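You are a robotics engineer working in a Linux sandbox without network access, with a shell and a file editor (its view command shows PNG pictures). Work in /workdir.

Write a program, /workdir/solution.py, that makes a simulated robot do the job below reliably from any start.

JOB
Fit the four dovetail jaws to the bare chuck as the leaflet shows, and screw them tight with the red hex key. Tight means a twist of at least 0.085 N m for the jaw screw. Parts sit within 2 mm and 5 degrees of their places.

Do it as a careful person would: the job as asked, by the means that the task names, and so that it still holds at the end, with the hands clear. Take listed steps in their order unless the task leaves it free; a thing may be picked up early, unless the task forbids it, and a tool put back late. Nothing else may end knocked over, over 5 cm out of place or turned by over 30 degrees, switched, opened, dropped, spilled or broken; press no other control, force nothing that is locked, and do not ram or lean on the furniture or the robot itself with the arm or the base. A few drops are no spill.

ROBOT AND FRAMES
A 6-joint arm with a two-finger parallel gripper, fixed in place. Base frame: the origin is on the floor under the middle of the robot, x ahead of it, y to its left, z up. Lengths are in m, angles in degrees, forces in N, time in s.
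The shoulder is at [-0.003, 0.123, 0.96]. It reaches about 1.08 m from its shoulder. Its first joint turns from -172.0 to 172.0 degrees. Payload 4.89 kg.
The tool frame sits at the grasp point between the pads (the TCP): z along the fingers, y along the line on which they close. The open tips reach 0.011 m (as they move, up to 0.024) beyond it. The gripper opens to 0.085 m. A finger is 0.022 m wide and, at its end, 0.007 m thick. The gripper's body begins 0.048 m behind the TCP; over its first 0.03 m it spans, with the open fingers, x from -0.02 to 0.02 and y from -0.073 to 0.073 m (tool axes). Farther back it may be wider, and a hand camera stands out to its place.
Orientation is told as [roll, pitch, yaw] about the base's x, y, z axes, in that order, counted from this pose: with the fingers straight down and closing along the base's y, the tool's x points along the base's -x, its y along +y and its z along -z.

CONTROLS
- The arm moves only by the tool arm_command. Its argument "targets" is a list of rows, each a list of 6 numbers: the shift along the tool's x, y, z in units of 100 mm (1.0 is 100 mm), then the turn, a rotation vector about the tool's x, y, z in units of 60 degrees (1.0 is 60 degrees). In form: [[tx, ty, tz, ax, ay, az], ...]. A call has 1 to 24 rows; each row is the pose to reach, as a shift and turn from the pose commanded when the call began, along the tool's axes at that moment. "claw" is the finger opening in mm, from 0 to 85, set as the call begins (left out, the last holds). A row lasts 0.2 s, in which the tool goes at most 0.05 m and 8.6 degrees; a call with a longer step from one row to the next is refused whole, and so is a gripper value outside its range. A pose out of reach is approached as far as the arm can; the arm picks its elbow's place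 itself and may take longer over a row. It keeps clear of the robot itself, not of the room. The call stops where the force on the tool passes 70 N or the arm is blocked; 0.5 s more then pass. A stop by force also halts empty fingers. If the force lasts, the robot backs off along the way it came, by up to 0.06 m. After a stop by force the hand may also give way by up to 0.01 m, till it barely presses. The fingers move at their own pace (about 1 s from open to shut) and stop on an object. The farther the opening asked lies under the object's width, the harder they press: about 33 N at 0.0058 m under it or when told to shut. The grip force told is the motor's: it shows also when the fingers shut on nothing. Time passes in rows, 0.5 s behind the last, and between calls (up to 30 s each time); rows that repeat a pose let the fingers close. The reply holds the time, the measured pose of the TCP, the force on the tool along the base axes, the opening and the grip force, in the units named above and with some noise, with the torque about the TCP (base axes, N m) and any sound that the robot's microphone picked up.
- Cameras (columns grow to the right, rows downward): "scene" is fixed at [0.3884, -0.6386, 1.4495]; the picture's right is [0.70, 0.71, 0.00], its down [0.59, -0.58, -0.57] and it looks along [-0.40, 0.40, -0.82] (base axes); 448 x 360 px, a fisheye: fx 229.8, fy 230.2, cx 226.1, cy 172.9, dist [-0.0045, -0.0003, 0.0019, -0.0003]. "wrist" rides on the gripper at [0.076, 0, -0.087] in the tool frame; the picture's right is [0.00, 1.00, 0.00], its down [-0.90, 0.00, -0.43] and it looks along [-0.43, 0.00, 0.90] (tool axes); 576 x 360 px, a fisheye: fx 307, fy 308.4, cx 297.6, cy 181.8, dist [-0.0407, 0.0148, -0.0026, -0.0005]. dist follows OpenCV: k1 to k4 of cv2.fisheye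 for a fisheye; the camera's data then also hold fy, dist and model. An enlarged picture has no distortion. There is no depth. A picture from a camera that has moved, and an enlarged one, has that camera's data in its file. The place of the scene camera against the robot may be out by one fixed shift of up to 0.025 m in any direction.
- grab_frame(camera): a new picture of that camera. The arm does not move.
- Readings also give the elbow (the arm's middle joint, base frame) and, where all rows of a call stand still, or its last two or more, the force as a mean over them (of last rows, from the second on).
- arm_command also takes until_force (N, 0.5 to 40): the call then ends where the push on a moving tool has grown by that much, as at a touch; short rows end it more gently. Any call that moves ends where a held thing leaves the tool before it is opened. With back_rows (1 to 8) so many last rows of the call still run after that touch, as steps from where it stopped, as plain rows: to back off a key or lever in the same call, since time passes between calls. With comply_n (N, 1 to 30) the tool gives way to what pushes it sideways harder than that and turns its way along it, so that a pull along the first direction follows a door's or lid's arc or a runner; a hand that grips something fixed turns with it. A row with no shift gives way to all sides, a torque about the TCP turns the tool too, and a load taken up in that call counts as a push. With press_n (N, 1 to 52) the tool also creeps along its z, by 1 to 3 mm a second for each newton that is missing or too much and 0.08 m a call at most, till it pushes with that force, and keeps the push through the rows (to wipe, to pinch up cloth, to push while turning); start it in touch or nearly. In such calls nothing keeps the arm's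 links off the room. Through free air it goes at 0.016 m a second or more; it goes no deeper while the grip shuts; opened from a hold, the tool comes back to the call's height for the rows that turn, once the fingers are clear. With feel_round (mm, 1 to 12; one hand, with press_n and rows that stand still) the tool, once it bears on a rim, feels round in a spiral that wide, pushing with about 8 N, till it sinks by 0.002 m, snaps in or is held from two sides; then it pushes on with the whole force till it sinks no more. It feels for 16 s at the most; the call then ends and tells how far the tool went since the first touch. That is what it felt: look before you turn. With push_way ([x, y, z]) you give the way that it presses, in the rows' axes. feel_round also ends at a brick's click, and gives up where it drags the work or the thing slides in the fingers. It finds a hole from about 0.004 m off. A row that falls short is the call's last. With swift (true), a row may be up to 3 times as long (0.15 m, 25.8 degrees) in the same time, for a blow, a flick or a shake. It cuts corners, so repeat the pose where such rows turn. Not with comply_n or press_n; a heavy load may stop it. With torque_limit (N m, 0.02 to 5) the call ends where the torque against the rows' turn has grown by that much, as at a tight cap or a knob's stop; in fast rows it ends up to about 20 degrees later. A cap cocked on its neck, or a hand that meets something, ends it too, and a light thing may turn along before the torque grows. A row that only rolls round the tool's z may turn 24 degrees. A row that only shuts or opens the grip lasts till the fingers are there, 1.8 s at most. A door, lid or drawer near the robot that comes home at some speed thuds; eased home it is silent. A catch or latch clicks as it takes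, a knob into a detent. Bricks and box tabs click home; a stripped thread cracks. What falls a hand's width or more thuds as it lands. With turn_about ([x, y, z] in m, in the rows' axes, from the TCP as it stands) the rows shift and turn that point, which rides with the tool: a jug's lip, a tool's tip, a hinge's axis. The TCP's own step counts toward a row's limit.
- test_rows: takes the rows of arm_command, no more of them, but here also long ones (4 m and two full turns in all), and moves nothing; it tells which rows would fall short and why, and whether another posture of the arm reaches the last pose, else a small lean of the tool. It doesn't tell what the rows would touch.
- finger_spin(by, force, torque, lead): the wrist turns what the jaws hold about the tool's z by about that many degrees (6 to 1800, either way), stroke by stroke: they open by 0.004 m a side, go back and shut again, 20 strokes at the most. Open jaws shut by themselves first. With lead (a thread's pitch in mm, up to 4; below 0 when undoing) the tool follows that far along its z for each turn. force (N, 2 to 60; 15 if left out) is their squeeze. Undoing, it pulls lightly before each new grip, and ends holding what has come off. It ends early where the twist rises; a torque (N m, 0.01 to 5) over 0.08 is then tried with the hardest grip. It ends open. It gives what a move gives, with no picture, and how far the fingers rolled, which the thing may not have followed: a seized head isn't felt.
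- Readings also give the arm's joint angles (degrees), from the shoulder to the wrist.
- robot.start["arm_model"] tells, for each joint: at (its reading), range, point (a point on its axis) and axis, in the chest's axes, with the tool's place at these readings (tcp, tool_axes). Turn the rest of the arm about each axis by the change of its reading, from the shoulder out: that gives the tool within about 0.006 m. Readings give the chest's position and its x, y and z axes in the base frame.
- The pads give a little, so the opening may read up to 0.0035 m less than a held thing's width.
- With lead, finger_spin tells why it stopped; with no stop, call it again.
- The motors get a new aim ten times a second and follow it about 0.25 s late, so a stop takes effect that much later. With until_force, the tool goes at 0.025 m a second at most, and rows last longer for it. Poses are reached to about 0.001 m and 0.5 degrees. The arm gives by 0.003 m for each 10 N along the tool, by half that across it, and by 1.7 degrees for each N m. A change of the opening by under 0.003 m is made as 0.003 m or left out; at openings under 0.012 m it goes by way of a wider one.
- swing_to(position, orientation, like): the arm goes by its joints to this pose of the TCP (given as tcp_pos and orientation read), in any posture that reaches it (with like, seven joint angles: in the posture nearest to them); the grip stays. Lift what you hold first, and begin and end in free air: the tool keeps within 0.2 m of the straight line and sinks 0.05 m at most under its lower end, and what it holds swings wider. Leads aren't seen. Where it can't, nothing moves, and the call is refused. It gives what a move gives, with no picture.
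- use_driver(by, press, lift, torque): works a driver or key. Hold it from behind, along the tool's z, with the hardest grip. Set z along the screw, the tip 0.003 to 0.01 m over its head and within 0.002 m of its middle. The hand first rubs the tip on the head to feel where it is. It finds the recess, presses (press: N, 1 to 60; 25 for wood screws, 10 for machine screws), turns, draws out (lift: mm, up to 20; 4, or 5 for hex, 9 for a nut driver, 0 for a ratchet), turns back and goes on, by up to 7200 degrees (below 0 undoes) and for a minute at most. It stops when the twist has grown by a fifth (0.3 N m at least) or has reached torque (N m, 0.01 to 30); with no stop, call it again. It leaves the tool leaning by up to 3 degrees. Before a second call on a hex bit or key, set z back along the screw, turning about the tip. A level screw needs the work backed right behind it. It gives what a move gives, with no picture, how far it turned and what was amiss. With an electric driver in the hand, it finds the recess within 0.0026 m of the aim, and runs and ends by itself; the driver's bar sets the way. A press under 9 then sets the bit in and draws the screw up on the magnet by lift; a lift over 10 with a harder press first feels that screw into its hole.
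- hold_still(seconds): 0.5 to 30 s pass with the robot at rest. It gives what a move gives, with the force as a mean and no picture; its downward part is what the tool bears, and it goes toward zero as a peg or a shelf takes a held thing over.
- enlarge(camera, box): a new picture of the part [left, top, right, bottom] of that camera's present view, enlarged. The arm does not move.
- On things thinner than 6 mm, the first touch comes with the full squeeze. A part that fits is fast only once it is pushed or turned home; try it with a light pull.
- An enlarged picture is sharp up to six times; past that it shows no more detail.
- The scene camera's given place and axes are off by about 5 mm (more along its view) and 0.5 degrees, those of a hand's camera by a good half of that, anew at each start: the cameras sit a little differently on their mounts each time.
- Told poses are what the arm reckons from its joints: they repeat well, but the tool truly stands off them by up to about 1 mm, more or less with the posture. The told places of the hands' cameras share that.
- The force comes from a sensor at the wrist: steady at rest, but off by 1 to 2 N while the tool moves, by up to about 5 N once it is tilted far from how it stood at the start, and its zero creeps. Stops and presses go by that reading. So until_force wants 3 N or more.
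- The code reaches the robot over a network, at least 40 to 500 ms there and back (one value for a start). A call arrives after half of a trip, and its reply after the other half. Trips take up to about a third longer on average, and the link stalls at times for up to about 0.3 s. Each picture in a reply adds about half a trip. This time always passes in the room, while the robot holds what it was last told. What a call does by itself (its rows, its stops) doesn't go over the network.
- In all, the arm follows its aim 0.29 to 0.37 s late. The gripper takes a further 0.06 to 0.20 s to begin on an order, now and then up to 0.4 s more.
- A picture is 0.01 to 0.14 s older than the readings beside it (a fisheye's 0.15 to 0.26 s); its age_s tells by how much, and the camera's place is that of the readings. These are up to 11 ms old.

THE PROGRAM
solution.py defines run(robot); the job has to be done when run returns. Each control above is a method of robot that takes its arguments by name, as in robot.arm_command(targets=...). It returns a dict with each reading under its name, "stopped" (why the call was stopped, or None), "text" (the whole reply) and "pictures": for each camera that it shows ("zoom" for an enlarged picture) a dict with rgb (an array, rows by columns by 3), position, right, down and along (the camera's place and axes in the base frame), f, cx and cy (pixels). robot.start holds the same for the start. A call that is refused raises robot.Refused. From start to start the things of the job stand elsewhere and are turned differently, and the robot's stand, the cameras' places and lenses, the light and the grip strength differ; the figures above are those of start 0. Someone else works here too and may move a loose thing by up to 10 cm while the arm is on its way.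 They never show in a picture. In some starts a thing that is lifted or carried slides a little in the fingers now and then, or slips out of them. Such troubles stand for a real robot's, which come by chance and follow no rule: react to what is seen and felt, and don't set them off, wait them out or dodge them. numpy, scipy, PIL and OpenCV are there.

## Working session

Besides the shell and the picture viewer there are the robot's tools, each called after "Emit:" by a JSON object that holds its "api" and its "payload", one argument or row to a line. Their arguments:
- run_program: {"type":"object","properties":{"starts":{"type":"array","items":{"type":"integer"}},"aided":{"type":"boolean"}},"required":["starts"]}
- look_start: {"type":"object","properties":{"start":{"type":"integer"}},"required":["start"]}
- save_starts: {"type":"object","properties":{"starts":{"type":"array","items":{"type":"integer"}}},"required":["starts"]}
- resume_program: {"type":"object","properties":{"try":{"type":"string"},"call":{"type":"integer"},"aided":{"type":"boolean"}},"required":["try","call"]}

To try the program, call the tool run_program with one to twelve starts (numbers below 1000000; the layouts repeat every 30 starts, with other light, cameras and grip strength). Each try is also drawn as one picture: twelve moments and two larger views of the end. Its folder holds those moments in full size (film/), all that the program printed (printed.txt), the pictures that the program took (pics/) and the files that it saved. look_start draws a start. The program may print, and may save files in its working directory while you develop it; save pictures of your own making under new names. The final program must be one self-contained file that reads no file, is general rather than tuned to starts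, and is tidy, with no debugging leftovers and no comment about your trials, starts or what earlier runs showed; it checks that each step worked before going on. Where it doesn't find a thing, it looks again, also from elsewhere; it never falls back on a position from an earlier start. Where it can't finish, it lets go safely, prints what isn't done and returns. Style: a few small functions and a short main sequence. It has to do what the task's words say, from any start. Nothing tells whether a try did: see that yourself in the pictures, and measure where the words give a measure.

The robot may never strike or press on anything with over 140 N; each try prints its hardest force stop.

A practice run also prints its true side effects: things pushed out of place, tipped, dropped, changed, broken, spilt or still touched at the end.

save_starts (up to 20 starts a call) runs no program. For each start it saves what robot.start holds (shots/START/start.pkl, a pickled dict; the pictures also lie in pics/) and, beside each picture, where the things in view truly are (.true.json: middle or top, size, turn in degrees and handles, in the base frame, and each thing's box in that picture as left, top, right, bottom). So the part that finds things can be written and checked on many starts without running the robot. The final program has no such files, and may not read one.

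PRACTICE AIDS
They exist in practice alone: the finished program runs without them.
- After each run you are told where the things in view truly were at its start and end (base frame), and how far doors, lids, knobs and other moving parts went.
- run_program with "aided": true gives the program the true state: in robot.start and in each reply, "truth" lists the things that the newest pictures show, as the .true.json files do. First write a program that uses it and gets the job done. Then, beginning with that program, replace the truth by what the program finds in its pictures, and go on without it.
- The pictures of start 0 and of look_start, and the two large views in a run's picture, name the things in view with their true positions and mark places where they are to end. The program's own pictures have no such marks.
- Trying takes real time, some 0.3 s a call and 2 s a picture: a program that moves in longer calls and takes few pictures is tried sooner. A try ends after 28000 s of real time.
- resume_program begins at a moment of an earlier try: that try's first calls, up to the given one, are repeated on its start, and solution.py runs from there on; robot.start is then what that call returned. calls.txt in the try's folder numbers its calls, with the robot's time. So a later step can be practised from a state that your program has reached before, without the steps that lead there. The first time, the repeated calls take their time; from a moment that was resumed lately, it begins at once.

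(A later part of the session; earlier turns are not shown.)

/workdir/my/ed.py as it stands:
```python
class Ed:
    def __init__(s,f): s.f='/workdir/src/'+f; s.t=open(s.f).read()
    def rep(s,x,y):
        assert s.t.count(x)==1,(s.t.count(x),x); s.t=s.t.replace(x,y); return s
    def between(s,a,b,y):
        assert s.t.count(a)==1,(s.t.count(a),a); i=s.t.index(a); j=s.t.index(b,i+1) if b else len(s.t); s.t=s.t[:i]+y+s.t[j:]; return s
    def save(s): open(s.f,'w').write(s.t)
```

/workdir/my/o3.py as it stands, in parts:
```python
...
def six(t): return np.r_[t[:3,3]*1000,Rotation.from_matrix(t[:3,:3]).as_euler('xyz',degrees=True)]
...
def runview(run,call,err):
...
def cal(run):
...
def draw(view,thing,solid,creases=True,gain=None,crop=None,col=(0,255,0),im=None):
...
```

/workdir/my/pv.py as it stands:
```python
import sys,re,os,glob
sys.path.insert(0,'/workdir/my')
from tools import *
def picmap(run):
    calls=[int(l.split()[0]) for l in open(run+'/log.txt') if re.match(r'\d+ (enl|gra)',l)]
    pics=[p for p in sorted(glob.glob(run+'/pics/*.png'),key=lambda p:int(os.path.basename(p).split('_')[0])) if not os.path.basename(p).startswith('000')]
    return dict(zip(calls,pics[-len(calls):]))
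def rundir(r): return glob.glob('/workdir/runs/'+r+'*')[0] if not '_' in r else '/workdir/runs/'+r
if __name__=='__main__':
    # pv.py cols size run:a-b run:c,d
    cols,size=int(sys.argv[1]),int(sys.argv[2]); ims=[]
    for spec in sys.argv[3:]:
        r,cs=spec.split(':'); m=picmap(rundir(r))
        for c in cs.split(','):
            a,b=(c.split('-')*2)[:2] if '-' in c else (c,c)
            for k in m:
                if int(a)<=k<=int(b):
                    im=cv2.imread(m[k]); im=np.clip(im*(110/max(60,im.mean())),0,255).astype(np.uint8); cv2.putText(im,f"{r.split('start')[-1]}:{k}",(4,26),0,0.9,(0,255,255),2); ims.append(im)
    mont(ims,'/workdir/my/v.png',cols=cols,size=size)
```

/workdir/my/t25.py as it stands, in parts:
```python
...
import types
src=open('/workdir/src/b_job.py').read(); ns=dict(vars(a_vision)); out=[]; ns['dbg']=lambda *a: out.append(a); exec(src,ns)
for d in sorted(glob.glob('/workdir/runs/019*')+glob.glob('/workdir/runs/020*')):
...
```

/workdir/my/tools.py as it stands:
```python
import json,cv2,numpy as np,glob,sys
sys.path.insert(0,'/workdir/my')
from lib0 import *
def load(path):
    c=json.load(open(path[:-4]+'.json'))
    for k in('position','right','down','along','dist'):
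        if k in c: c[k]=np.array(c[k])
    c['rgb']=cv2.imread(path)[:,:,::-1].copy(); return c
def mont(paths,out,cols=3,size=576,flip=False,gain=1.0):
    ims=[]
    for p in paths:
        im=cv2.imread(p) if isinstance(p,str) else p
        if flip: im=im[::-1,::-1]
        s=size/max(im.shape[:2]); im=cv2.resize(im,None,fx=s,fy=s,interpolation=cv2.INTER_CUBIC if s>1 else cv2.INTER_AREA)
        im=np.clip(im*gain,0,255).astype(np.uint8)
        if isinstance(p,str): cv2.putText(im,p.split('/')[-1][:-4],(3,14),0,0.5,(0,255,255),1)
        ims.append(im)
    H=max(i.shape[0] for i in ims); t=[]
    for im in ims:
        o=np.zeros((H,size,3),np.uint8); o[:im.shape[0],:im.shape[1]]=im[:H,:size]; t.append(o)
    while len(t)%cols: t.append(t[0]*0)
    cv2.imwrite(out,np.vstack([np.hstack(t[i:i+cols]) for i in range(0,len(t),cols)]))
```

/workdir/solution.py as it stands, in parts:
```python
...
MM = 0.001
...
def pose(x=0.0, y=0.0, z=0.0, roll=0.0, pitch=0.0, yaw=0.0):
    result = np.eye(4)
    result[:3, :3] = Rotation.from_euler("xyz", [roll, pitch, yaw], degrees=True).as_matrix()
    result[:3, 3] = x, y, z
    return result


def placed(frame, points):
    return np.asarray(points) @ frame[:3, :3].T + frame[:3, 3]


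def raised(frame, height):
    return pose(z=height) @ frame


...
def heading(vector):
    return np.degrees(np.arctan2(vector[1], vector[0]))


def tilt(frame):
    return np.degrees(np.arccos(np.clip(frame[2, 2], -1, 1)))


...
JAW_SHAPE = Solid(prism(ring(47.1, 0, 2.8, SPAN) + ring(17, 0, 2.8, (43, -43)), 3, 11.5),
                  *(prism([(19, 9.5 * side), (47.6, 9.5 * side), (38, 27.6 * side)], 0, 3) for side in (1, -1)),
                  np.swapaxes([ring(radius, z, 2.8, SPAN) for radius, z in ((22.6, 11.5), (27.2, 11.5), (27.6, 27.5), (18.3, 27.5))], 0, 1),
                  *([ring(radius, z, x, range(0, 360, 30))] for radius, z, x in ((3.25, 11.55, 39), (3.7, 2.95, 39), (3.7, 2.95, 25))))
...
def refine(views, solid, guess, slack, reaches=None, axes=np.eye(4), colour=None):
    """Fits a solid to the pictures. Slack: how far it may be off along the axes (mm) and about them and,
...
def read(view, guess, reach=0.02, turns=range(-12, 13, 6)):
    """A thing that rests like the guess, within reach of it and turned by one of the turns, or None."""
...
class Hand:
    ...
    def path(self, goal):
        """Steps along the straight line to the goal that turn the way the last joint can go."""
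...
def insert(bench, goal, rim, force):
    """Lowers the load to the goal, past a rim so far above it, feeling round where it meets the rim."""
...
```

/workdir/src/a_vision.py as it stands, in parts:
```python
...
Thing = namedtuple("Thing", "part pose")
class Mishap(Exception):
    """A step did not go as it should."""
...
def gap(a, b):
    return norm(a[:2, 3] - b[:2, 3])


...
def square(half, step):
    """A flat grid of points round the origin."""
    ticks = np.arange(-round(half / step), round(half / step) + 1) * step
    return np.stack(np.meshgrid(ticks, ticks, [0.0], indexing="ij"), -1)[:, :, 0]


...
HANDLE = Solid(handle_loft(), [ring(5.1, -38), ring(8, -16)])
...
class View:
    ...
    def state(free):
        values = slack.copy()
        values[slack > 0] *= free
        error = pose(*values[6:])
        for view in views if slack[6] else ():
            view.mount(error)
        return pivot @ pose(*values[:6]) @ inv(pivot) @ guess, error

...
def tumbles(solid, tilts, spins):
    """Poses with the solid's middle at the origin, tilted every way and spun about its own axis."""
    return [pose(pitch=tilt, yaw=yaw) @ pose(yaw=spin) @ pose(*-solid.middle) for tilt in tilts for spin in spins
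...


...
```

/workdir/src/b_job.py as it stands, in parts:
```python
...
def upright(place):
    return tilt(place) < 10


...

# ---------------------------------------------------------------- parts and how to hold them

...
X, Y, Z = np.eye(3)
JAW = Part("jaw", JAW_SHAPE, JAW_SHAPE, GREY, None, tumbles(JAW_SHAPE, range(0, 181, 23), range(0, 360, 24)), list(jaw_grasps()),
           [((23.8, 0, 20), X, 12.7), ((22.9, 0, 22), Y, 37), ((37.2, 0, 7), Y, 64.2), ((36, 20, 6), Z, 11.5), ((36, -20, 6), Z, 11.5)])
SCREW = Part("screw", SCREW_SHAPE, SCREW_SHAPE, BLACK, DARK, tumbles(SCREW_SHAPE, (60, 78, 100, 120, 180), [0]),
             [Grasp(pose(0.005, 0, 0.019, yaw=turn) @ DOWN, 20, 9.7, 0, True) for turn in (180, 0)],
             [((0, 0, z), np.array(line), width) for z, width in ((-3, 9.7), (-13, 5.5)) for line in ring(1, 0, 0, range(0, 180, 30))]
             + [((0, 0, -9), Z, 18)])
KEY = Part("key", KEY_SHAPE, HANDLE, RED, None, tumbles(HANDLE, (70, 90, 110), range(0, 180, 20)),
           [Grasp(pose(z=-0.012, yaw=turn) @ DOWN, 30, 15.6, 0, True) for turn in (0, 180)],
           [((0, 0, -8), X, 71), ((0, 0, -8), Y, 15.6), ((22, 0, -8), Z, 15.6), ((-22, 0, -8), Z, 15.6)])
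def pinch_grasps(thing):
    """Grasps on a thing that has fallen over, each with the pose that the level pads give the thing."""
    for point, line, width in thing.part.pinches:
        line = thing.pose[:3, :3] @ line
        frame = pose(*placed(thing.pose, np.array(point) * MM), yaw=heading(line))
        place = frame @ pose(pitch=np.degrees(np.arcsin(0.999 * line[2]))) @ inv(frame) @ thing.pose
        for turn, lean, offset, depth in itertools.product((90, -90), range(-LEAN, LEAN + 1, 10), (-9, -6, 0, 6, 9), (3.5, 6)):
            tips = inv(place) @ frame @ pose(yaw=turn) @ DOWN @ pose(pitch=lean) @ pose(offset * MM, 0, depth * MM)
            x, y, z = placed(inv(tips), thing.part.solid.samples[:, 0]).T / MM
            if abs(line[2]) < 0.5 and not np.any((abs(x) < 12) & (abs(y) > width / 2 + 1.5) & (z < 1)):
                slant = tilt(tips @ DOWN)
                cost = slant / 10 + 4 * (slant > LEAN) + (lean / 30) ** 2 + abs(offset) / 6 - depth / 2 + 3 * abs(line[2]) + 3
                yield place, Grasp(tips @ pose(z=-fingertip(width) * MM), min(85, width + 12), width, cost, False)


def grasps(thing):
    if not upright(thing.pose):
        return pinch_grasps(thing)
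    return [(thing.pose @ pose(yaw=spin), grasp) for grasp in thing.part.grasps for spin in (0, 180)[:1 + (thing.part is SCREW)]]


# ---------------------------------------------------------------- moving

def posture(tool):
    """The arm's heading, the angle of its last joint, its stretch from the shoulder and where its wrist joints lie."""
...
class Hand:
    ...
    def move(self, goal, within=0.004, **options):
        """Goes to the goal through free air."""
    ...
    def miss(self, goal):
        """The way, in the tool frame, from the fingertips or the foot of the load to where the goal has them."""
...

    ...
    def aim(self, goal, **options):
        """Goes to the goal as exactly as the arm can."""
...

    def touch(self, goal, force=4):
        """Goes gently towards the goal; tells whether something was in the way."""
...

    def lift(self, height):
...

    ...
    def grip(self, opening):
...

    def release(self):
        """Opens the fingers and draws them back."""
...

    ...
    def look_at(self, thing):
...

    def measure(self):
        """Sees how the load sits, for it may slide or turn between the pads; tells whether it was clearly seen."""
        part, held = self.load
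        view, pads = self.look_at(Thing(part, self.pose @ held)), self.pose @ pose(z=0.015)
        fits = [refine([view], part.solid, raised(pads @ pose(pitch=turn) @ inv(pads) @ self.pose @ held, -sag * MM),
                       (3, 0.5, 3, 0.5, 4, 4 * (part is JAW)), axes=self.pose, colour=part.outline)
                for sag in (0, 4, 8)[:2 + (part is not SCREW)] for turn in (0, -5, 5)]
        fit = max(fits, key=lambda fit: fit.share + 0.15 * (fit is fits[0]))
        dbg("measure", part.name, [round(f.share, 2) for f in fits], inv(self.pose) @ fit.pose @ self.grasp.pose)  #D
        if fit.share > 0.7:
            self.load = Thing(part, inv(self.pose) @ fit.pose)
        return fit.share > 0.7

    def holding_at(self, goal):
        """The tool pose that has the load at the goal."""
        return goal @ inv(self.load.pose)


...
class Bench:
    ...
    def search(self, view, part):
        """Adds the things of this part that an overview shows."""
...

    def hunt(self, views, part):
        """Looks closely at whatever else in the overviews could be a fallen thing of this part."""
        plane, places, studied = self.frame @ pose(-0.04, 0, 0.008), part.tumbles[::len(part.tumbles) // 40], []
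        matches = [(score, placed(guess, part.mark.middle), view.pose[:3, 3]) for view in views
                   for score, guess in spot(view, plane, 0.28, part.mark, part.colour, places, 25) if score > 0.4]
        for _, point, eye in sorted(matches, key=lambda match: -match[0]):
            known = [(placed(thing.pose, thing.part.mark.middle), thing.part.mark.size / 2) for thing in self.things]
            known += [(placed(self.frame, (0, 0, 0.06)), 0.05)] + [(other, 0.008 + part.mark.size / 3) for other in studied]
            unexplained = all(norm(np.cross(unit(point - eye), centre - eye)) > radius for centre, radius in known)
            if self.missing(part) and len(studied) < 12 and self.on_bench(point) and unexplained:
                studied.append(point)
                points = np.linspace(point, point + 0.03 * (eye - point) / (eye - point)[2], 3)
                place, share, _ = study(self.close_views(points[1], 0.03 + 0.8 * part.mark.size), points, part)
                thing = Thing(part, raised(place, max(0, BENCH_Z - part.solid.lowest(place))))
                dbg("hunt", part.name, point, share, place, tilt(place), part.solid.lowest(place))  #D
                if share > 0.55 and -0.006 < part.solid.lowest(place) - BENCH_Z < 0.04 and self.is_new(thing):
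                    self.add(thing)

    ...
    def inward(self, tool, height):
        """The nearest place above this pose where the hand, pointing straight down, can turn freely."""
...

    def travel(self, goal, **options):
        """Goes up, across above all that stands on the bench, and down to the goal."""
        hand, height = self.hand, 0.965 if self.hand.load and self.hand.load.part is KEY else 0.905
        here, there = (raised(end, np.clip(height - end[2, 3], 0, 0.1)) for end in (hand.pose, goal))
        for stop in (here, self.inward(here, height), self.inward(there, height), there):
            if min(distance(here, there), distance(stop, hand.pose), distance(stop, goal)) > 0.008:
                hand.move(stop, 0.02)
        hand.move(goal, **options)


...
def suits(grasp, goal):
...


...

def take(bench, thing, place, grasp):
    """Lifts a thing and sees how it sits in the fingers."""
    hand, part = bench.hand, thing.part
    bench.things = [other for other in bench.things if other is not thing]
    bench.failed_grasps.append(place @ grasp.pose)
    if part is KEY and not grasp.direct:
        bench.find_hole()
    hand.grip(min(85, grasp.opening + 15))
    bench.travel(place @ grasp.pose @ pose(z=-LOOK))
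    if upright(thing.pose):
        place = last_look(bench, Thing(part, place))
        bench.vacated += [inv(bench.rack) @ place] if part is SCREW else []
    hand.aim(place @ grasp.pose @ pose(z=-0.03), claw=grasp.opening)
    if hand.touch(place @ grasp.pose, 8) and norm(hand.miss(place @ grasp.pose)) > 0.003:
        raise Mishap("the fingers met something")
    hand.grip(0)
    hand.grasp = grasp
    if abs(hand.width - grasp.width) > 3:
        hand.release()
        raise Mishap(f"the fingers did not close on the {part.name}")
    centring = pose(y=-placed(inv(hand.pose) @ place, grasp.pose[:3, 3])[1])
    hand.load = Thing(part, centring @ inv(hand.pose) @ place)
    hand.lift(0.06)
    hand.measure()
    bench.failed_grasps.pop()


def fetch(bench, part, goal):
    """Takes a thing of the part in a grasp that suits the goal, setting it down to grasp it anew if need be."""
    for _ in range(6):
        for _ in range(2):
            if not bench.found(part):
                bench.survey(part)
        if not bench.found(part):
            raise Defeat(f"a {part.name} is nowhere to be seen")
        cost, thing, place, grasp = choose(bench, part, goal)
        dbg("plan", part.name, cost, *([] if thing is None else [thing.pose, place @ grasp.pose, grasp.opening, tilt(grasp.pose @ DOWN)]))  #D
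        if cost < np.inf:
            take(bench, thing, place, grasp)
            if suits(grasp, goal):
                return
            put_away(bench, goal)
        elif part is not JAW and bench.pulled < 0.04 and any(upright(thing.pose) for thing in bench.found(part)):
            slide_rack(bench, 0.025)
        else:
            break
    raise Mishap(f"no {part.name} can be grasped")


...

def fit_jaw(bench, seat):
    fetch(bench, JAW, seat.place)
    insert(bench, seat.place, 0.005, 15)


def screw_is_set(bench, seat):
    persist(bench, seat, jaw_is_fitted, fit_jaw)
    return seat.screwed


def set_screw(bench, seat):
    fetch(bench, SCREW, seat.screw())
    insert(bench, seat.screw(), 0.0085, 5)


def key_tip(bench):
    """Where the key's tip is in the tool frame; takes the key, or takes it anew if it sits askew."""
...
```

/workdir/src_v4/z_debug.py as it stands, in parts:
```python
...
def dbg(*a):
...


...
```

```bash
cd /workdir; sed -n '/^15[5-9] /,/^17[0-1] /p' runs/021_start31/log.txt | cut -c1-260 | head -50; grep -E "inspect|calibrate" runs/021_start31/log.txt | head -5; cd my; python3 pv.py 4 400 021_start31:53-54,160-170
```

```text
155 arm {'n': 17} t535.4 p[0.6806, 0.0502, 0.9046] o[0.0, -0.3, -0.2] F[0.5, -0.1, -1.2] T[0.03, 0.08, -0.01] w0.0125 g44.7 j6 -7.7
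156 arm {'n': 2} t536.8 p[0.6807, 0.0504, 0.8885] o[-0.6, 0.7, -0.1] F[0.3, -0.3, -0.5] T[0.03, 0.03, 0.03] w0.0125 g45.0 j6 -7.4
157 enl {'camera': 'wrist', 'box': [170, 121, 385, 335]} jaw [0.715, 0.231, 0.753] y86.0 t0 z[0.74, 0.767]; jaw [0.511, 0.319, 0.753] y-45.0 t0 z[0.74, 0.767]; jaw [0.15, 0.094, 0.059] y-152.0 t0 z[0.046, 0.073]; jaw [0.684, 0.043, 0.865] y-84.0 t3 z[0.85, 0.8
## 157 t537 measure jaw (0.500 0.430 0.500 0.440 0.380 0.450 0.460 0.340 0.370) <0.3 0.1 -2.9 -0.3 -3.2 -1.3>
158 arm {'n': 2} t539.4 p[0.6808, 0.0505, 0.8824] o[0.0, 0.2, -0.1] F[0.1, -0.8, -0.9] T[0.12, 0.02, 0.02] w0.0125 g45.2 j6 -7.7
159 arm {'until_force': 4, 'n': 3} t541.5 p[0.6809, 0.0502, 0.8621] o[-0.1, 0.2, -0.1] F[0.3, 0.2, -0.7] T[-0.02, 0.04, 0.01] w0.0125 g44.8 j6 -7.7
160 arm {'n': 2} t542.9 p[0.6809, 0.0504, 0.8617] o[-0.6, 0.7, -0.1] F[0.3, -0.2, -0.9] T[0.02, 0.02, 0.03] w0.0125 g44.8 j6 -7.4
161 arm {'n': 2} t544.3 p[0.6809, 0.0504, 0.8612] o[-0.6, 0.7, -0.1] F[0.1, -0.2, -1.0] T[0.03, 0.01, 0.02] w0.0125 g44.8 j6 -7.4
162 arm {'n': 2} t545.7 p[0.6809, 0.0504, 0.8612] o[-0.6, 0.7, -0.1] F[0.0, -0.2, -0.9] T[0.03, 0.0, 0.03] w0.0125 g44.6 j6 -7.4
163 arm {'n': 2} t547.1 p[0.681, 0.0516, 0.8618] o[-0.6, 0.7, -0.1] F[0.1, -0.2, -0.8] T[0.04, 0.01, 0.03] w0.0125 g44.9 j6 -7.3
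164 arm {'until_force': 4, 'n': 2} t548.9 p[0.6812, 0.0506, 0.8562] o[-0.6, 0.7, -0.1] F[0.5, 0.1, 0.3] T[0.04, 0.05, 0.0] w0.0125 g44.6 j6 -7.4 !! stopped in row 2: the force on the tool changed by as much as was asked; the commanded pose now lies on the row'
## 164 t549 touch jaw (0.190 0.014 2.701)
165 arm {'press_n': 15, 'push_way': [-0.012217000835247167, 0.010471002603441523, 0.9998705431179932], 'feel_round': 3, 'n': 4} t560.9 p[0.6763, 0.0498, 0.8535] o[-0.5, -0.1, -0.6] F[0.2, -0.2, 1.2] T[0.04, -0.02, 0.01] w0.012 g44.7 j6 -7.1 !! mean force: [-0.
## 165 t561 felt (-4.210 0.764 -0.020)
166 arm {'claw': 21, 'n': 1} t562.5 p[0.6763, 0.0498, 0.8535] o[-0.5, -0.1, -0.6] F[-0.2, -0.3, 0.4] T[0.05, -0.03, 0.0] w0.0211 g0.1 j6 -7.1 !! mean force: [-0.06, -0.26, 0.4]
167 arm {'n': 4} t564.3 p[0.6763, 0.0498, 0.9029] o[-0.5, -0.2, -0.6] F[0.1, -0.4, -0.8] T[0.06, -0.01, 0.01] w0.0211 g0.1 j6 -7.1
168 arm {'claw': 50, 'n': 13} t568.0 p[0.6806, 0.0305, 0.9141] o[-0.1, 0.0, 90.0] F[0.5, -0.1, 0.0] T[0.0, 0.06, 0.0] w0.05 g0.0 j6 -99.6
169 enl {'camera': 'wrist', 'box': [222, 113, 373, 264]} jaw [0.715, 0.231, 0.753] y86.0 t0 z[0.74, 0.767]; jaw [0.511, 0.319, 0.753] y-45.0 t0 z[0.74, 0.767]; jaw [0.15, 0.094, 0.059] y-152.0 t0 z[0.046, 0.073]; jaw [0.681, 0.042, 0.831] y-84.0 t0 z[0.818, 0.
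## 169 t568 inspect right 0.734 <-0.5 -2.2 0.0 0.0 0.0 4.6> False
## 169 t568 plan jaw 4.038 <713.8 198.4 740.0 0.0 0.0 86.3> <715.4 222.2 778.8 180.0 0.0 176.3> 24 0.000
170 arm {'claw': 39, 'n': 1} t570.0 p[0.6806, 0.0306, 0.9141] o[-0.1, 0.1, 89.9] F[0.3, 0.0, -0.2] T[-0.03, 0.03, 0.0] w0.0392 g0.0 j6 -99.6 !! mean force: [0.42, 0.02, -0.01]
## 15 t24 calibrate 0.743 <680.5 74.2 818.0 0.0 0.0 -0.1> <-0.3 -2.1 0.4 0.3 0.0 -0.2>
## 20 t34 inspect right 0.258 <3.0 0.3 0.0 0.0 0.0 -0.1> False
## 53 t82 inspect right 0.270 <2.9 -0.0 0.0 0.0 0.0 0.0> False
## 169 t568 inspect right 0.734 <-0.5 -2.2 0.0 0.0 0.0 4.6> False
## 222 t662 inspect right 0.660 <-0.7 -2.3 0.0 0.0 0.0 4.5> False
```

View /workdir/my/v.png

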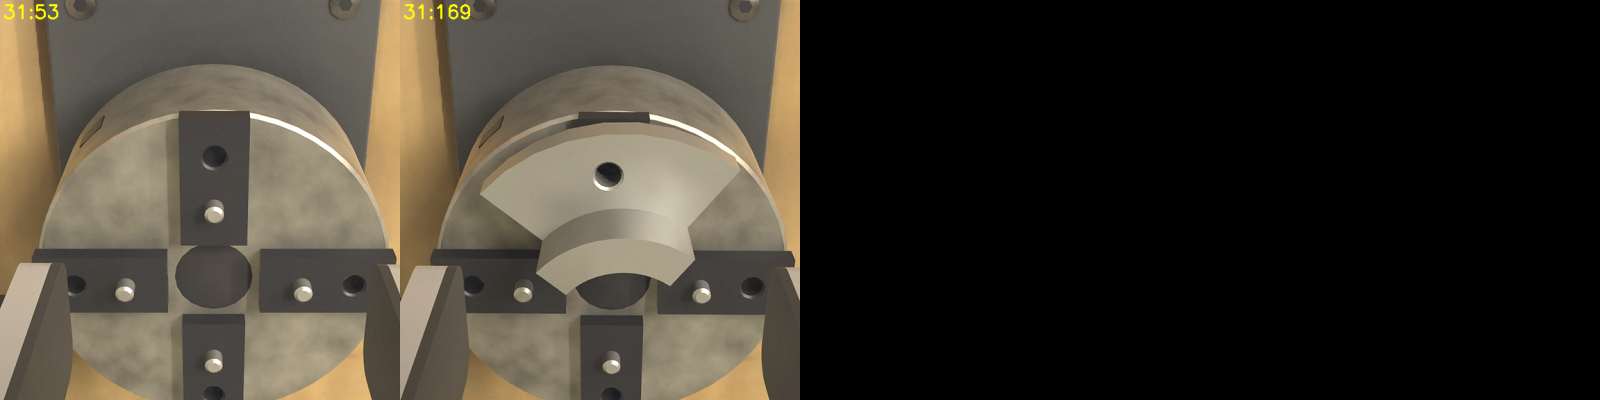

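```bash
cd /workdir; sed -n '/^14[2-9] /,/^158 /p' runs/021_start31/log.txt | sed 's/jaw \[0.715[^;]*; //; s/jaw \[0.511[^;]*; //; s/jaw \[0.15,[^;]*; //' | cut -c1-220 | head -24; grep -h "measure jaw" runs/021*/log.txt runs/020*/log.txt runs/019*/log.txt | python3 -c "
import sys,re
import numpy as np
R=[(max(map(float,re.search(r'\((.*?)\)',l)[1].split())),l.strip()) for l in sys.stdin]
s=np.array([r[0] for r in R]); print(len(s),np.histogram(s,[0,.4,.5,.6,.7,.8,.9,1.01])[0])
"; grep -H "measure jaw" runs/021*/log.txt runs/020*/log.txt runs/019*/log.txt | python3 -c "
import sys,re
for l in sys.stdin:
    m=max(map(float,re.search(r'\((.*?)\)',l)[1].split()))
    if m<.7: print(l.split('/')[1],l.split()[1],m,l.split(')')[1].strip())
" | head -60; cd my; python3 pv.py 4 400 021_start31:144-157
```

```text
142 arm {'n': 21} t510.3 p[0.8071, 0.1098, 0.9105] o[-0.1, 0.0, 9.3] F[0.0, -0.1, -0.1] T[0.01, -0.01, -0.01] w0.0388 g0.0 j6 -11.1
143 arm {'n': 15} t514.3 p[0.8017, 0.1793, 0.9058] o[0.0, -0.1, 120.2] F[0.4, -0.7, 0.1] T[0.09, 0.04, 0.03] w0.0388 g0.1 j6 -116.7
144 arm {'n': 2} t515.7 p[0.808, 0.1798, 0.8685] o[0.0, -0.1, 120.1] F[0.3, -0.3, -0.1] T[0.04, 0.02, 0.01] w0.0388 g0.0 j6 -116.7
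145 enl {'camera': 'wrist', 'box': [218, 87, 353, 222]} jaw [0.814, 0.185, 0.753] y30.0 t0 z[0.74, 0.767]; key [0.797, -0.047, 0.797] y-84.0 t0 z[0.744, 0.85]; rack [0.697, -0.058, 0.758] y-84.0 t0 z[0.74, 0.777]
## 145 t516 read jaw 0.825 0.847 <786.8 167.5 740.0 0.0 0.0 30.2>
146 arm {'claw': 24, 'n': 3} t518.0 p[0.8078, 0.1793, 0.8089] o[0.0, -0.1, 120.6] F[0.0, -0.4, 0.1] T[0.05, -0.02, 0.02] w0.0239 g0.1 j6 -117.2
147 arm {'n': 2} t519.3 p[0.8078, 0.1792, 0.8091] o[0.0, -0.1, 120.6] F[0.2, -0.4, 0.3] T[0.04, 0.01, 0.02] w0.0239 g0.0 j6 -117.2
148 arm {'n': 2} t520.8 p[0.8068, 0.179, 0.8084] o[0.0, 0.0, 120.6] F[-0.1, -0.4, 0.5] T[0.04, -0.04, 0.02] w0.0239 g0.0 j6 -117.2
149 arm {'n': 2} t522.1 p[0.8074, 0.1799, 0.809] o[0.0, -0.1, 120.6] F[-0.2, -0.4, 0.3] T[0.04, -0.04, 0.01] w0.0239 g0.0 j6 -117.2
150 arm {'until_force': 8, 'n': 3} t524.5 p[0.8076, 0.1796, 0.7785] o[0.0, -0.1, 120.6] F[0.2, -0.5, 0.4] T[0.07, 0.02, 0.01] w0.0239 g0.1 j6 -117.2
151 arm {'claw': 0, 'n': 1} t526.3 p[0.8078, 0.1797, 0.779] o[-0.1, -0.1, 120.6] F[1.0, 0.1, 1.1] T[0.09, -0.03, 0.02] w0.0127 g45.0 j6 -117.2 !! mean force: [0.58, -0.16, 0.75]
152 arm {'n': 4} t528.1 p[0.8073, 0.1797, 0.8387] o[0.0, -0.1, 120.6] F[-0.2, 0.0, -1.6] T[0.0, -0.02, -0.01] w0.0127 g44.7 j6 -117.2
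153 enl {'camera': 'wrist', 'box': [170, 121, 384, 335]} jaw [0.814, 0.185, 0.814] y31.0 t1 z[0.8, 0.827]; key [0.797, -0.047, 0.797] y-84.0 t0 z[0.744, 0.85]; rack [0.697, -0.058, 0.758] y-84.0 t0 z[0.74, 0.777]
## 153 t528 measure jaw (0.810 0.810 0.790 0.810 0.810 0.790 0.820 0.540 0.810) <0.4 -0.0 -0.3 -0.3 -0.5 0.1>
154 arm {'n': 3} t531.0 p[0.8069, 0.1798, 0.9051] o[0.0, -0.1, 120.6] F[0.0, -0.3, -1.6] T[0.03, 0.0, 0.01] w0.0127 g44.6 j6 -117.2
155 arm {'n': 17} t535.4 p[0.6806, 0.0502, 0.9046] o[0.0, -0.3, -0.2] F[0.5, -0.1, -1.2] T[0.03, 0.08, -0.01] w0.0125 g44.7 j6 -7.7
156 arm {'n': 2} t536.8 p[0.6807, 0.0504, 0.8885] o[-0.6, 0.7, -0.1] F[0.3, -0.3, -0.5] T[0.03, 0.03, 0.03] w0.0125 g45.0 j6 -7.4
157 enl {'camera': 'wrist', 'box': [170, 121, 385, 335]} jaw [0.684, 0.043, 0.865] y-84.0 t3 z[0.85, 0.881]; screw [0.697, -0.058, 0.774] y-174.0 t0 z[0.765, 0.783]; screw [0.743, -0.053, 0.774] y-174.0 t0 z[0.765, 0.783
## 157 t537 measure jaw (0.500 0.430 0.500 0.440 0.380 0.450 0.460 0.340 0.370) <0.3 0.1 -2.9 -0.3 -3.2 -1.3>
158 arm {'n': 2} t539.4 p[0.6808, 0.0505, 0.8824] o[0.0, 0.2, -0.1] F[0.1, -0.8, -0.9] T[0.12, 0.02, 0.02] w0.0125 g45.2 j6 -7.7
234 [  0   0   2   7  61 162   2]
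021_start31 157 0.5 <0.3 0.1 -2.9 -0.3 -3.2 -1.3>
021_start31 420 0.69 <0.0 -0.2 0.5 -0.1 -1.0 -5.0>
021_start31 577 0.69 <1.3 -0.0 -2.2 -0.7 -1.1 3.9>
021_start31 791 0.69 <0.2 -0.1 -1.9 -0.6 -2.7 -0.2>
021_start31 799 0.69 <0.3 -0.1 -2.1 -0.8 -2.6 -0.3>
021_start36 420 0.68 <-0.5 0.9 1.4 0.6 0.8 -2.8>
020_start33 177 0.68 <-0.8 -0.1 1.1 0.4 -0.3 5.8>
019_start17 55 0.65 <0.3 -0.1 1.0 -0.6 -1.8 2.2>
019_start4 136 0.58 <1.9 -0.4 -0.4 -0.1 -4.5 1.7>
```

View /workdir/my/v.png

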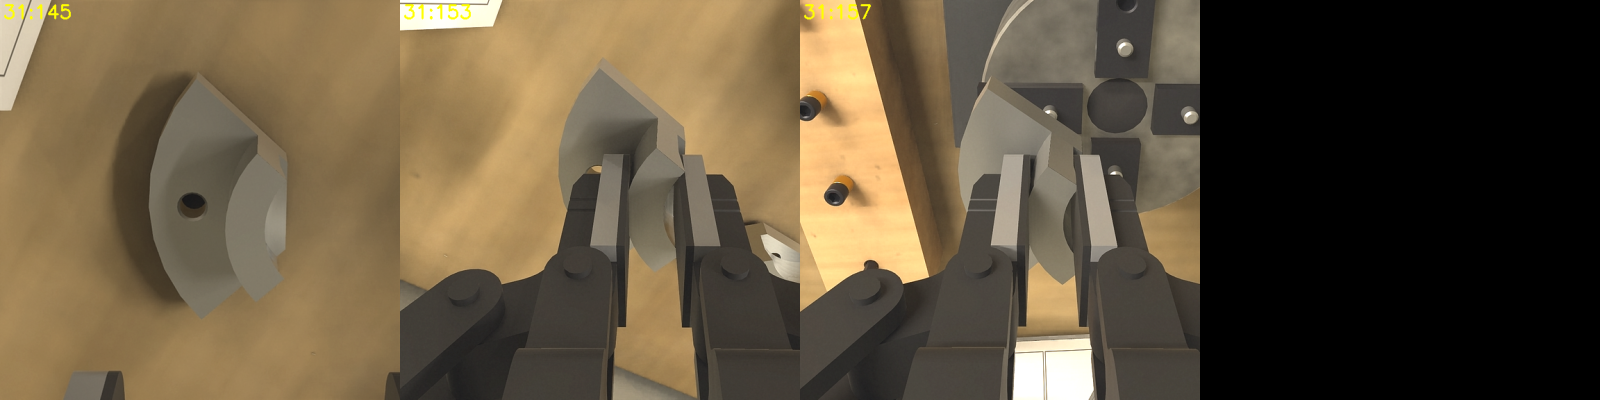

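```bash
cd /workdir; for p in jaw screw key; do grep -h " hunt $p" runs/021*/log.txt | awk '{print $9}' | sort -n | awk '{printf "%.2f ", $1}' | tr ' ' '\n' | uniq -c | awk '{printf "%s:%s ", $2,$1}'; echo; done; grep -H " hunt jaw" runs/021*/log.txt | awk '$9>0.43 && $9<0.6' | cut -c10-150
cat > my/t32.py <<'E'
import sys,os; os.chdir('/tmp'); sys.path.insert(0,'/workdir'); sys.path.insert(0,'/workdir/my')
from o3 import six,cal,runview,pickle,time,re,draw,mont
from solution import *
from multiprocessing import Pool
def go(c):
    R,k,op=c; ch,err=cal(R); v=runview(R,k,err); L=open(f'/workdir/runs/{R}/log.txt').read().split('\n')
    i=[j for j,l in enumerate(L) if l.startswith(f'## {k} ') and 'measure' in l][0]
    plan=[l for l in L[:i] if ' plan jaw' in l][-1]; P=[pose(*(np.array(x.split(),float)*[MM,MM,MM,1,1,1])) for x in re.findall('<(.*?)>',plan)]
    g=inv(P[0])@P[1] if int(R[:3])>20 else P[1]; held=inv(g); tool=v.tool; pads=tool@pose(z=0.015); t0=time.time()
    fits=[]
    for sag,slide,turn,yaw in itertools.product((0,4,8),(0,-4,4),(0,-5,5),(0,-6,6)):
        guess=raised(pads@pose(slide*MM,pitch=turn,yaw=yaw)@inv(pads)@tool@held,-sag*MM)
        fits.append((refine([v],JAW_SHAPE,guess,(3,.5,3,.5,4,4),axes=tool),(sag,slide,turn,yaw)))
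    fits.sort(key=lambda f:-f[0].share); f=fits[0][0]
    tr=[(c,y,t) for c,y,t in re.findall(r'jaw (\[.*?\]) y(\S+) t(\d+)',L[i-1]) if norm(np.array(eval(c))-placed(f.pose,JAW_SHAPE.middle))<.02]
    print(R,k,[(round(float(x.share),2),s) for x,s in fits[:3]],sum(x.share>f.share-.04 for x,_ in fits),six(inv(tool)@f.pose@g),'|',placed(f.pose,JAW_SHAPE.middle).round(4)*1000,round(heading(f.pose[:,0])),round(tilt(f.pose)),tr,f'{time.time()-t0:.0f}s',flush=True)
    return draw(v,f.pose,JAW_SHAPE)
C=[('021_start31',157,0),('021_start31',420,0),('021_start31',577,0),('021_start31',791,0),('020_start33',177,0),('019_start17',55,0),('019_start4',136,0),('021_start31',153,0)]
with Pool(2) as Q: mont(Q.map(go,C,1),'/workdir/my/v.png',cols=4,size=380)
E
cd my; OMP_NUM_THREADS=1 python3 t32.py
```

```text
0.13:2 0.15:4 0.16:4 0.17:5 0.18:6 0.19:6 0.20:14 0.21:8 0.22:3 0.23:12 0.24:18 0.25:11 0.26:7 0.27:15 0.28:15 0.29:16 0.30:18 0.31:15 0.32:7 0.33:12 0.34:14 0.35:7 0.36:5 0.37:1 0.38:3 0.39:5 0.40:1 0.41:1 0.46:1 0.50:2 0.51:1 0.55:2 0.67:2 0.71:1 0.72:1 0.75:1 0.77:1 0.78:1 0.79:3 0.80:1 0.82:1 
0.64:1 0.69:1 0.71:1 
0.32:1 0.34:3 0.35:1 0.36:1 
start36/log.txt:## 81 t94 hunt jaw (0.607 0.413 0.748) 0.508 <621.3 417.5 778.9 -179.5 38.3 -168.2> 141.702 0.738
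start36/log.txt:## 214 t532 hunt jaw (0.607 0.413 0.748) 0.548 <621.4 417.2 778.9 179.8 37.9 -168.5> 142.094 0.739
start36/log.txt:## 410 t1080 hunt jaw (0.677 0.447 0.748) 0.554 <675.3 432.9 779.6 176.5 38.5 89.5> 141.400 0.739
start37/log.txt:## 87 t132 hunt jaw (0.311 0.604 0.748) 0.460 <350.1 613.0 773.0 6.3 18.3 -144.0> 19.323 0.757
start37/log.txt:## 174 t459 hunt jaw (0.309 0.602 0.748) 0.500 <345.9 612.8 785.1 -174.3 10.9 -145.1> 167.698 0.752
start37/log.txt:## 310 t899 hunt jaw (0.311 0.604 0.748) 0.504 <345.0 612.4 788.4 -168.2 15.2 -145.3> 160.854 0.753
021_start31 420 [(0.77, (4, -4, 5, 6)), (0.74, (0, -4, 5, 6)), (0.74, (0, 4, -5, -6))] 3 [-0.02 -0.49  0.34 -0.95 -0.65 -4.94] | [512.9 319.3 814.4] -40 2 [('[0.512, 0.32, 0.814]', '-39.0', '0')] 6s
021_start31 157 [(0.77, (4, -4, 0, -6)), (0.75, (0, -4, 0, -6)), (0.72, (0, -4, 5, -6))] 2 [-3.51  0.16 -1.56 -0.33  0.68 -5.39] | [684.4  41.8 865. ] -85 1 [('[0.684, 0.043, 0.865]', '-84.0', '3')] 7s
021_start31 577 [(0.69, (0, 4, -5, 0)), (0.69, (0, 0, 0, 6)), (0.69, (0, -4, 0, 6))] 11 [ 1.79  0.14 -2.5  -0.24 -2.22  4.14] | [679.9  42.2 865.7] -93 2 [('[0.68, 0.043, 0.865]', '-91.0', '3')] 7s
021_start31 791 [(0.69, (4, 0, -5, -6)), (0.68, (0, 0, -5, -6)), (0.68, (0, -4, -5, -6))] 9 [ 0.05  0.04 -1.36 -0.5  -2.89 -0.47] | [681.2  42.1 864.9] -90 2 [('[0.681, 0.043, 0.865]', '-88.0', '3')] 7s
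020_start33 177 [(0.4, (0, 4, 0, 0)), (0.4, (0, 0, 5, 0)), (0.4, (0, -4, 0, 6))] 15 [ 3.59 -0.04 -4.3   0.05 -1.23 -2.62] | [974.   78.1 822.3] -165 33 [('[0.992, 0.077, 0.814]', '6.0', '0')] 7s
019_start17 55 [(0.68, (0, 4, -5, -6)), (0.68, (4, 0, -5, -6)), (0.67, (0, -4, 5, 6))] 5 [ 0.41 -0.1   0.76 -0.79 -1.52  1.94] | [779.7  92.4 863.9] -91 2 [('[0.78, 0.093, 0.864]', '-90.0', '3')] 6s
019_start4 136 [(0.84, (0, -4, 5, -6)), (0.83, (0, -4, -5, -6)), (0.83, (4, -4, 5, -6))] 8 [-1.28 -0.3   1.02  0.12  0.15 -1.95] | [897.8  93.5 812.9] -24 0 [('[0.898, 0.094, 0.813]', '-24.0', '1')] 6s
021_start31 153 [(0.83, (8, 0, -5, -6)), (0.83, (4, -4, 0, 6)), (0.83, (8, -4, 0, 6))] 36 [ 0.19 -0.08  0.39 -0.61 -0.86 -0.39] | [814.5 184.2 813.2] 31 1 [('[0.814, 0.185, 0.814]', '31.0', '1')] 6s
```

```bash
cd /workdir; cat my/mkstate.py; ls my | grep -v "\.py$" | tr '\n' ' '; ls runs | tr '\n' ' ' | cut -c1-2000; python3 -c "
import pickle
s=pickle.load(open('runs/021_start36/state.pkl','rb')); print({k:v['tag'] for k,v in s.items()})
s=pickle.load(open('runs/019_start19/state.pkl','rb')); print({k:v['tag'] for k,v in s.items()})"; sed -n '638,642p' runs/021_start36/calls.txt | cut -c1-150
```

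```text
import sys,pickle,numpy as np
# mkstate.py RUN -> prints python source of the state
d=pickle.load(open(f'/workdir/runs/{sys.argv[1]}/state.pkl','rb'))
def f(v):
    if isinstance(v,np.ndarray): return f"np.array({v.tolist()})"
    if isinstance(v,(list,tuple)): return "["+",".join(f(x) for x in v)+"]"
    return repr(float(v)) if isinstance(v,(np.floating,float)) else repr(v)
print("STATE={"+",".join(f"{k!r}:{f(v)}" for k,v in d.items())+"}")
cal.pkl fallen.pkl mont0.png mont1.png monts.png poses.pkl v.png v2.png v3.png x.npy 002_start1 003_start0 004_start0 005_start0 006_start0 007_start0 008_start0 009_start1 009_start10 009_start13 009_start15 009_start16 009_start17 009_start19 009_start2 009_start3 009_start5 009_start7 009_start9 010_start1 011_start1 012_start10 012_start13 012_start15 012_start16 012_start17 012_start2 012_start3 012_start5 012_start7 012_start9 013_start5 014_start0 014_start1 014_start13 014_start2 014_start3 014_start5 014_start7 014_start9 015_start0 016_start2 017_start2 018_start3 018_start7 019_start10 019_start11 019_start12 019_start14 019_start15 019_start16 019_start17 019_start18 019_start19 019_start4 019_start6 019_start8 020_start16 020_start30 020_start33 020_start34 020_start35 020_start38 020_start39 020_start41 020_start42 020_start44 020_start46 020_start48 021_start16 021_start31 021_start32 021_start35 021_start36 021_start37 
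{18: 'fit_jawright', 159: 'fit_jawleft', 290: 'fit_jawfar', 323: 'fit_jawnear', 468: 'set_screwright', 551: 'set_screwleft', 640: 'drop_key', 655: 'put_key_back'}
{18: 'fit_jawright', 62: 'fit_jawleft', 90: 'fit_jawfar', 120: 'fit_jawnear', 168: 'set_screwright', 206: 'set_screwleft', 238: 'set_screwfar', 268: 'set_screwnear', 298: 'turn_screwright', 378: 'turn_screwleft'}
638 1473.7 s arm_command
639 1475.2 s arm_command
640 1475.2 s enlarge
641 1476.4 s arm_command
642 1481.2 s arm_command
```

```bash
cd /workdir; python3 - <<'E'
import sys; sys.path.insert(0,'my')
from ed import Ed
e=Ed('b_job.py')
e.rep("tumbles(JAW_SHAPE, range(0, 181, 23), range(0, 360, 24))","tumbles(JAW_SHAPE, (0, 22, 45, 68, 90, 115, 141, 160, 180), range(0, 360, 24))")
e.rep("tumbles(HANDLE, (70, 90, 110), range(0, 180, 20))","tumbles(HANDLE, (70, 90, 110, 180), range(0, 180, 20))")
e.rep('''            if abs(line[2]) < 0.5 and not np.any((abs(x) < 12) & (abs(y) > width / 2 + 1.5) & (z < 1)):
''','''            in_the_way = (abs(x) < 12) & (abs(y) > width / 2 + 1.5) & (z < 1) | (x > -40) & (z < -65)
            if abs(line[2]) < 0.5 and not in_the_way.any():
''')
e.rep(" + 3 * abs(line[2]) + 3\n"," + 3 * abs(line[2]) + 15\n")
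e.between('def grasps(thing)','# -------','''def grasps(thing):
    """All grasps on a thing, each with the pose that the thing then has."""
    if upright(thing.pose):
        yield from ((thing.pose @ pose(yaw=spin), grasp) for grasp in thing.part.grasps for spin in (0, 180)[:1 + (thing.part is SCREW)])
    if thing.part is JAW or not upright(thing.pose):
        yield from pinch_grasps(thing)


''')
e.rep('"""Grasps on a thing that has fallen over, each with the pose that the level pads give the thing."""','"""Grasps for a thing that has fallen over or is hard to reach, each with the pose that the level pads give it."""')
e.between('''        view, pads = self.look_at''','    def holding_at','''        view, pads = self.look_at(Thing(part, self.pose @ held)), self.pose @ pose(z=0.015)
        best, margin, fits = None, 0.04 if part is JAW else 0.15, []
        for sag, slide, turn, twist in itertools.product((0, 4, 8)[:2 + (part is not SCREW)], (0, -4, 4), (0, -5, 5), (0, -6, 6)[:1 + 2 * (part is JAW)]):
            if not fits or fits[0].share < 0.8:
                guess = raised(pads @ pose(slide * MM, pitch=turn, yaw=twist) @ inv(pads) @ self.pose @ held, -sag * MM)
                fits.append(refine([view], part.solid, guess, (3, 0.5, 3, 0.5, 4, 4 * (part is JAW)), axes=self.pose, colour=part.outline))
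        fit = max(fits, key=lambda fit: fit.share + margin * (fit is fits[0]))
        clear = fit.share > (0.6 if part is JAW else 0.7)
        dbg("measure", part.name, [round(f.share, 2) for f in (fits[0], fit)], inv(self.pose) @ fit.pose @ self.grasp.pose)  #D
        if clear:
            self.load = Thing(part, inv(self.pose) @ fit.pose)
        return clear

'''.replace("best, margin, fits = None, 0.04","margin, fits = 0.04"))
e.rep("if share > 0.55 and -0.006","if share > 0.48 and -0.006")
e.between('''    hand.aim(place @ grasp.pose @ pose(z=-0.03)''','def fetch','''    grab(hand, part, place, grasp)
    bench.failed_grasps.pop()


''')
e.rep('''def take(bench, thing, place, grasp):
    """Lifts a thing and sees how it sits in the fingers."""
''','''def grab(hand, part, place, grasp):
    """Closes the fingers on a thing just ahead of them, lifts it and sees how it sits."""
    hand.aim(place @ grasp.pose @ pose(z=-0.03), claw=grasp.opening)
    if hand.touch(place @ grasp.pose, 8) and norm(hand.miss(place @ grasp.pose)) > 0.003:
        raise Mishap("the fingers met something")
    hand.grip(0)
    hand.grasp = grasp
    if abs(hand.width - grasp.width) > 3:
        hand.release()
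        raise Mishap(f"the fingers did not close on the {part.name}")
    centring = pose(y=-placed(inv(hand.pose) @ place, grasp.pose[:3, 3])[1])
    hand.load = Thing(part, centring @ inv(hand.pose) @ place)
    hand.lift(0.05 if part is JAW else 0.06)
    hand.measure()


def take(bench, thing, place, grasp):
    """Goes to a thing on the bench and lifts it."""
''')
e.between('def fit_jaw(','def screw_is_set','''def fit_jaw(bench, seat):
    """Sets a jaw on the seat: one that already sits askew on it, or else one from the bench."""
    view, pin = bench.hand.look_at(Thing(JAW, seat.place)), seat.place @ pose(0.025, 0, 0.004)
    askew, share, _ = max((refine([view], JAW_SHAPE, pin @ pose(*shift, yaw=turn) @ pose(-0.025), (3, 3, 1.5, 4, 4, 5))
                           for shift in square(0.004, 0.004).reshape(-1, 3) for turn in (0, -8, 8)), key=lambda fit: fit.share)
    dbg("askew", share, inv(seat.place) @ askew)  #D
    if share > 0.6:
        grasp = next(grasp for grasp in JAW.grasps if suits(grasp, seat.place))
        bench.travel(raised(askew @ grasp.pose, 0.05), claw=grasp.opening)
        grab(bench.hand, JAW, askew, grasp)
    else:
        fetch(bench, JAW, seat.place)
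    insert(bench, seat.place, 0.005, 15)


''')
e.rep('''    def travel(self, goal, **options):
        """Goes up, across above all that stands on the bench, and down to the goal."""
        hand, height = self.hand, 0.965 if self.hand.load and self.hand.load.part is KEY else 0.905
''','''    def carry_low(self, goal):
        """Goes towards the goal without rising, as far as the chuck and the key allow."""
        start, end = self.inward(self.hand.pose, 0), self.inward(goal, 0)
        way = [pose(*point, start[2, 3]) for point in np.linspace(start[:2, 3], end[:2, 3], 30)]
        free = list(itertools.takewhile(lambda point: gap(point, self.frame) > 0.1 and gap(point, self.rack) > 0.09, way))
        if free and gap(self.hand.pose, self.frame) > 0.1 and gap(self.hand.pose, goal) > 0.02:
            end[:3, 3] = free[-1][:3, 3]
            for stop in (start, end):
                self.hand.move(stop, 0.02)

    def travel(self, goal, **options):
        """Goes up, across above all that stands on the bench, and down to the goal."""
        hand, part = self.hand, self.hand.load and self.hand.load.part
        height = 0.965 if part is KEY else 0.905
        if part is JAW:
            self.carry_low(goal)
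''')
e.save()
E
sed -n '/def travel/,/^# ---/p' src/b_job.py
```

```text
    def travel(self, goal, **options):
        """Goes up, across above all that stands on the bench, and down to the goal."""
        hand, part = self.hand, self.hand.load and self.hand.load.part
        height = 0.965 if part is KEY else 0.905
        if part is JAW:
            self.carry_low(goal)
        here, there = (raised(end, np.clip(height - end[2, 3], 0, 0.1)) for end in (hand.pose, goal))
        for stop in (here, self.inward(here, height), self.inward(there, height), there):
            if min(distance(here, there), distance(stop, hand.pose), distance(stop, goal)) > 0.008:
                hand.move(stop, 0.02)
        hand.move(goal, **options)


# ---------------------------------------------------------------- picking and placing
```

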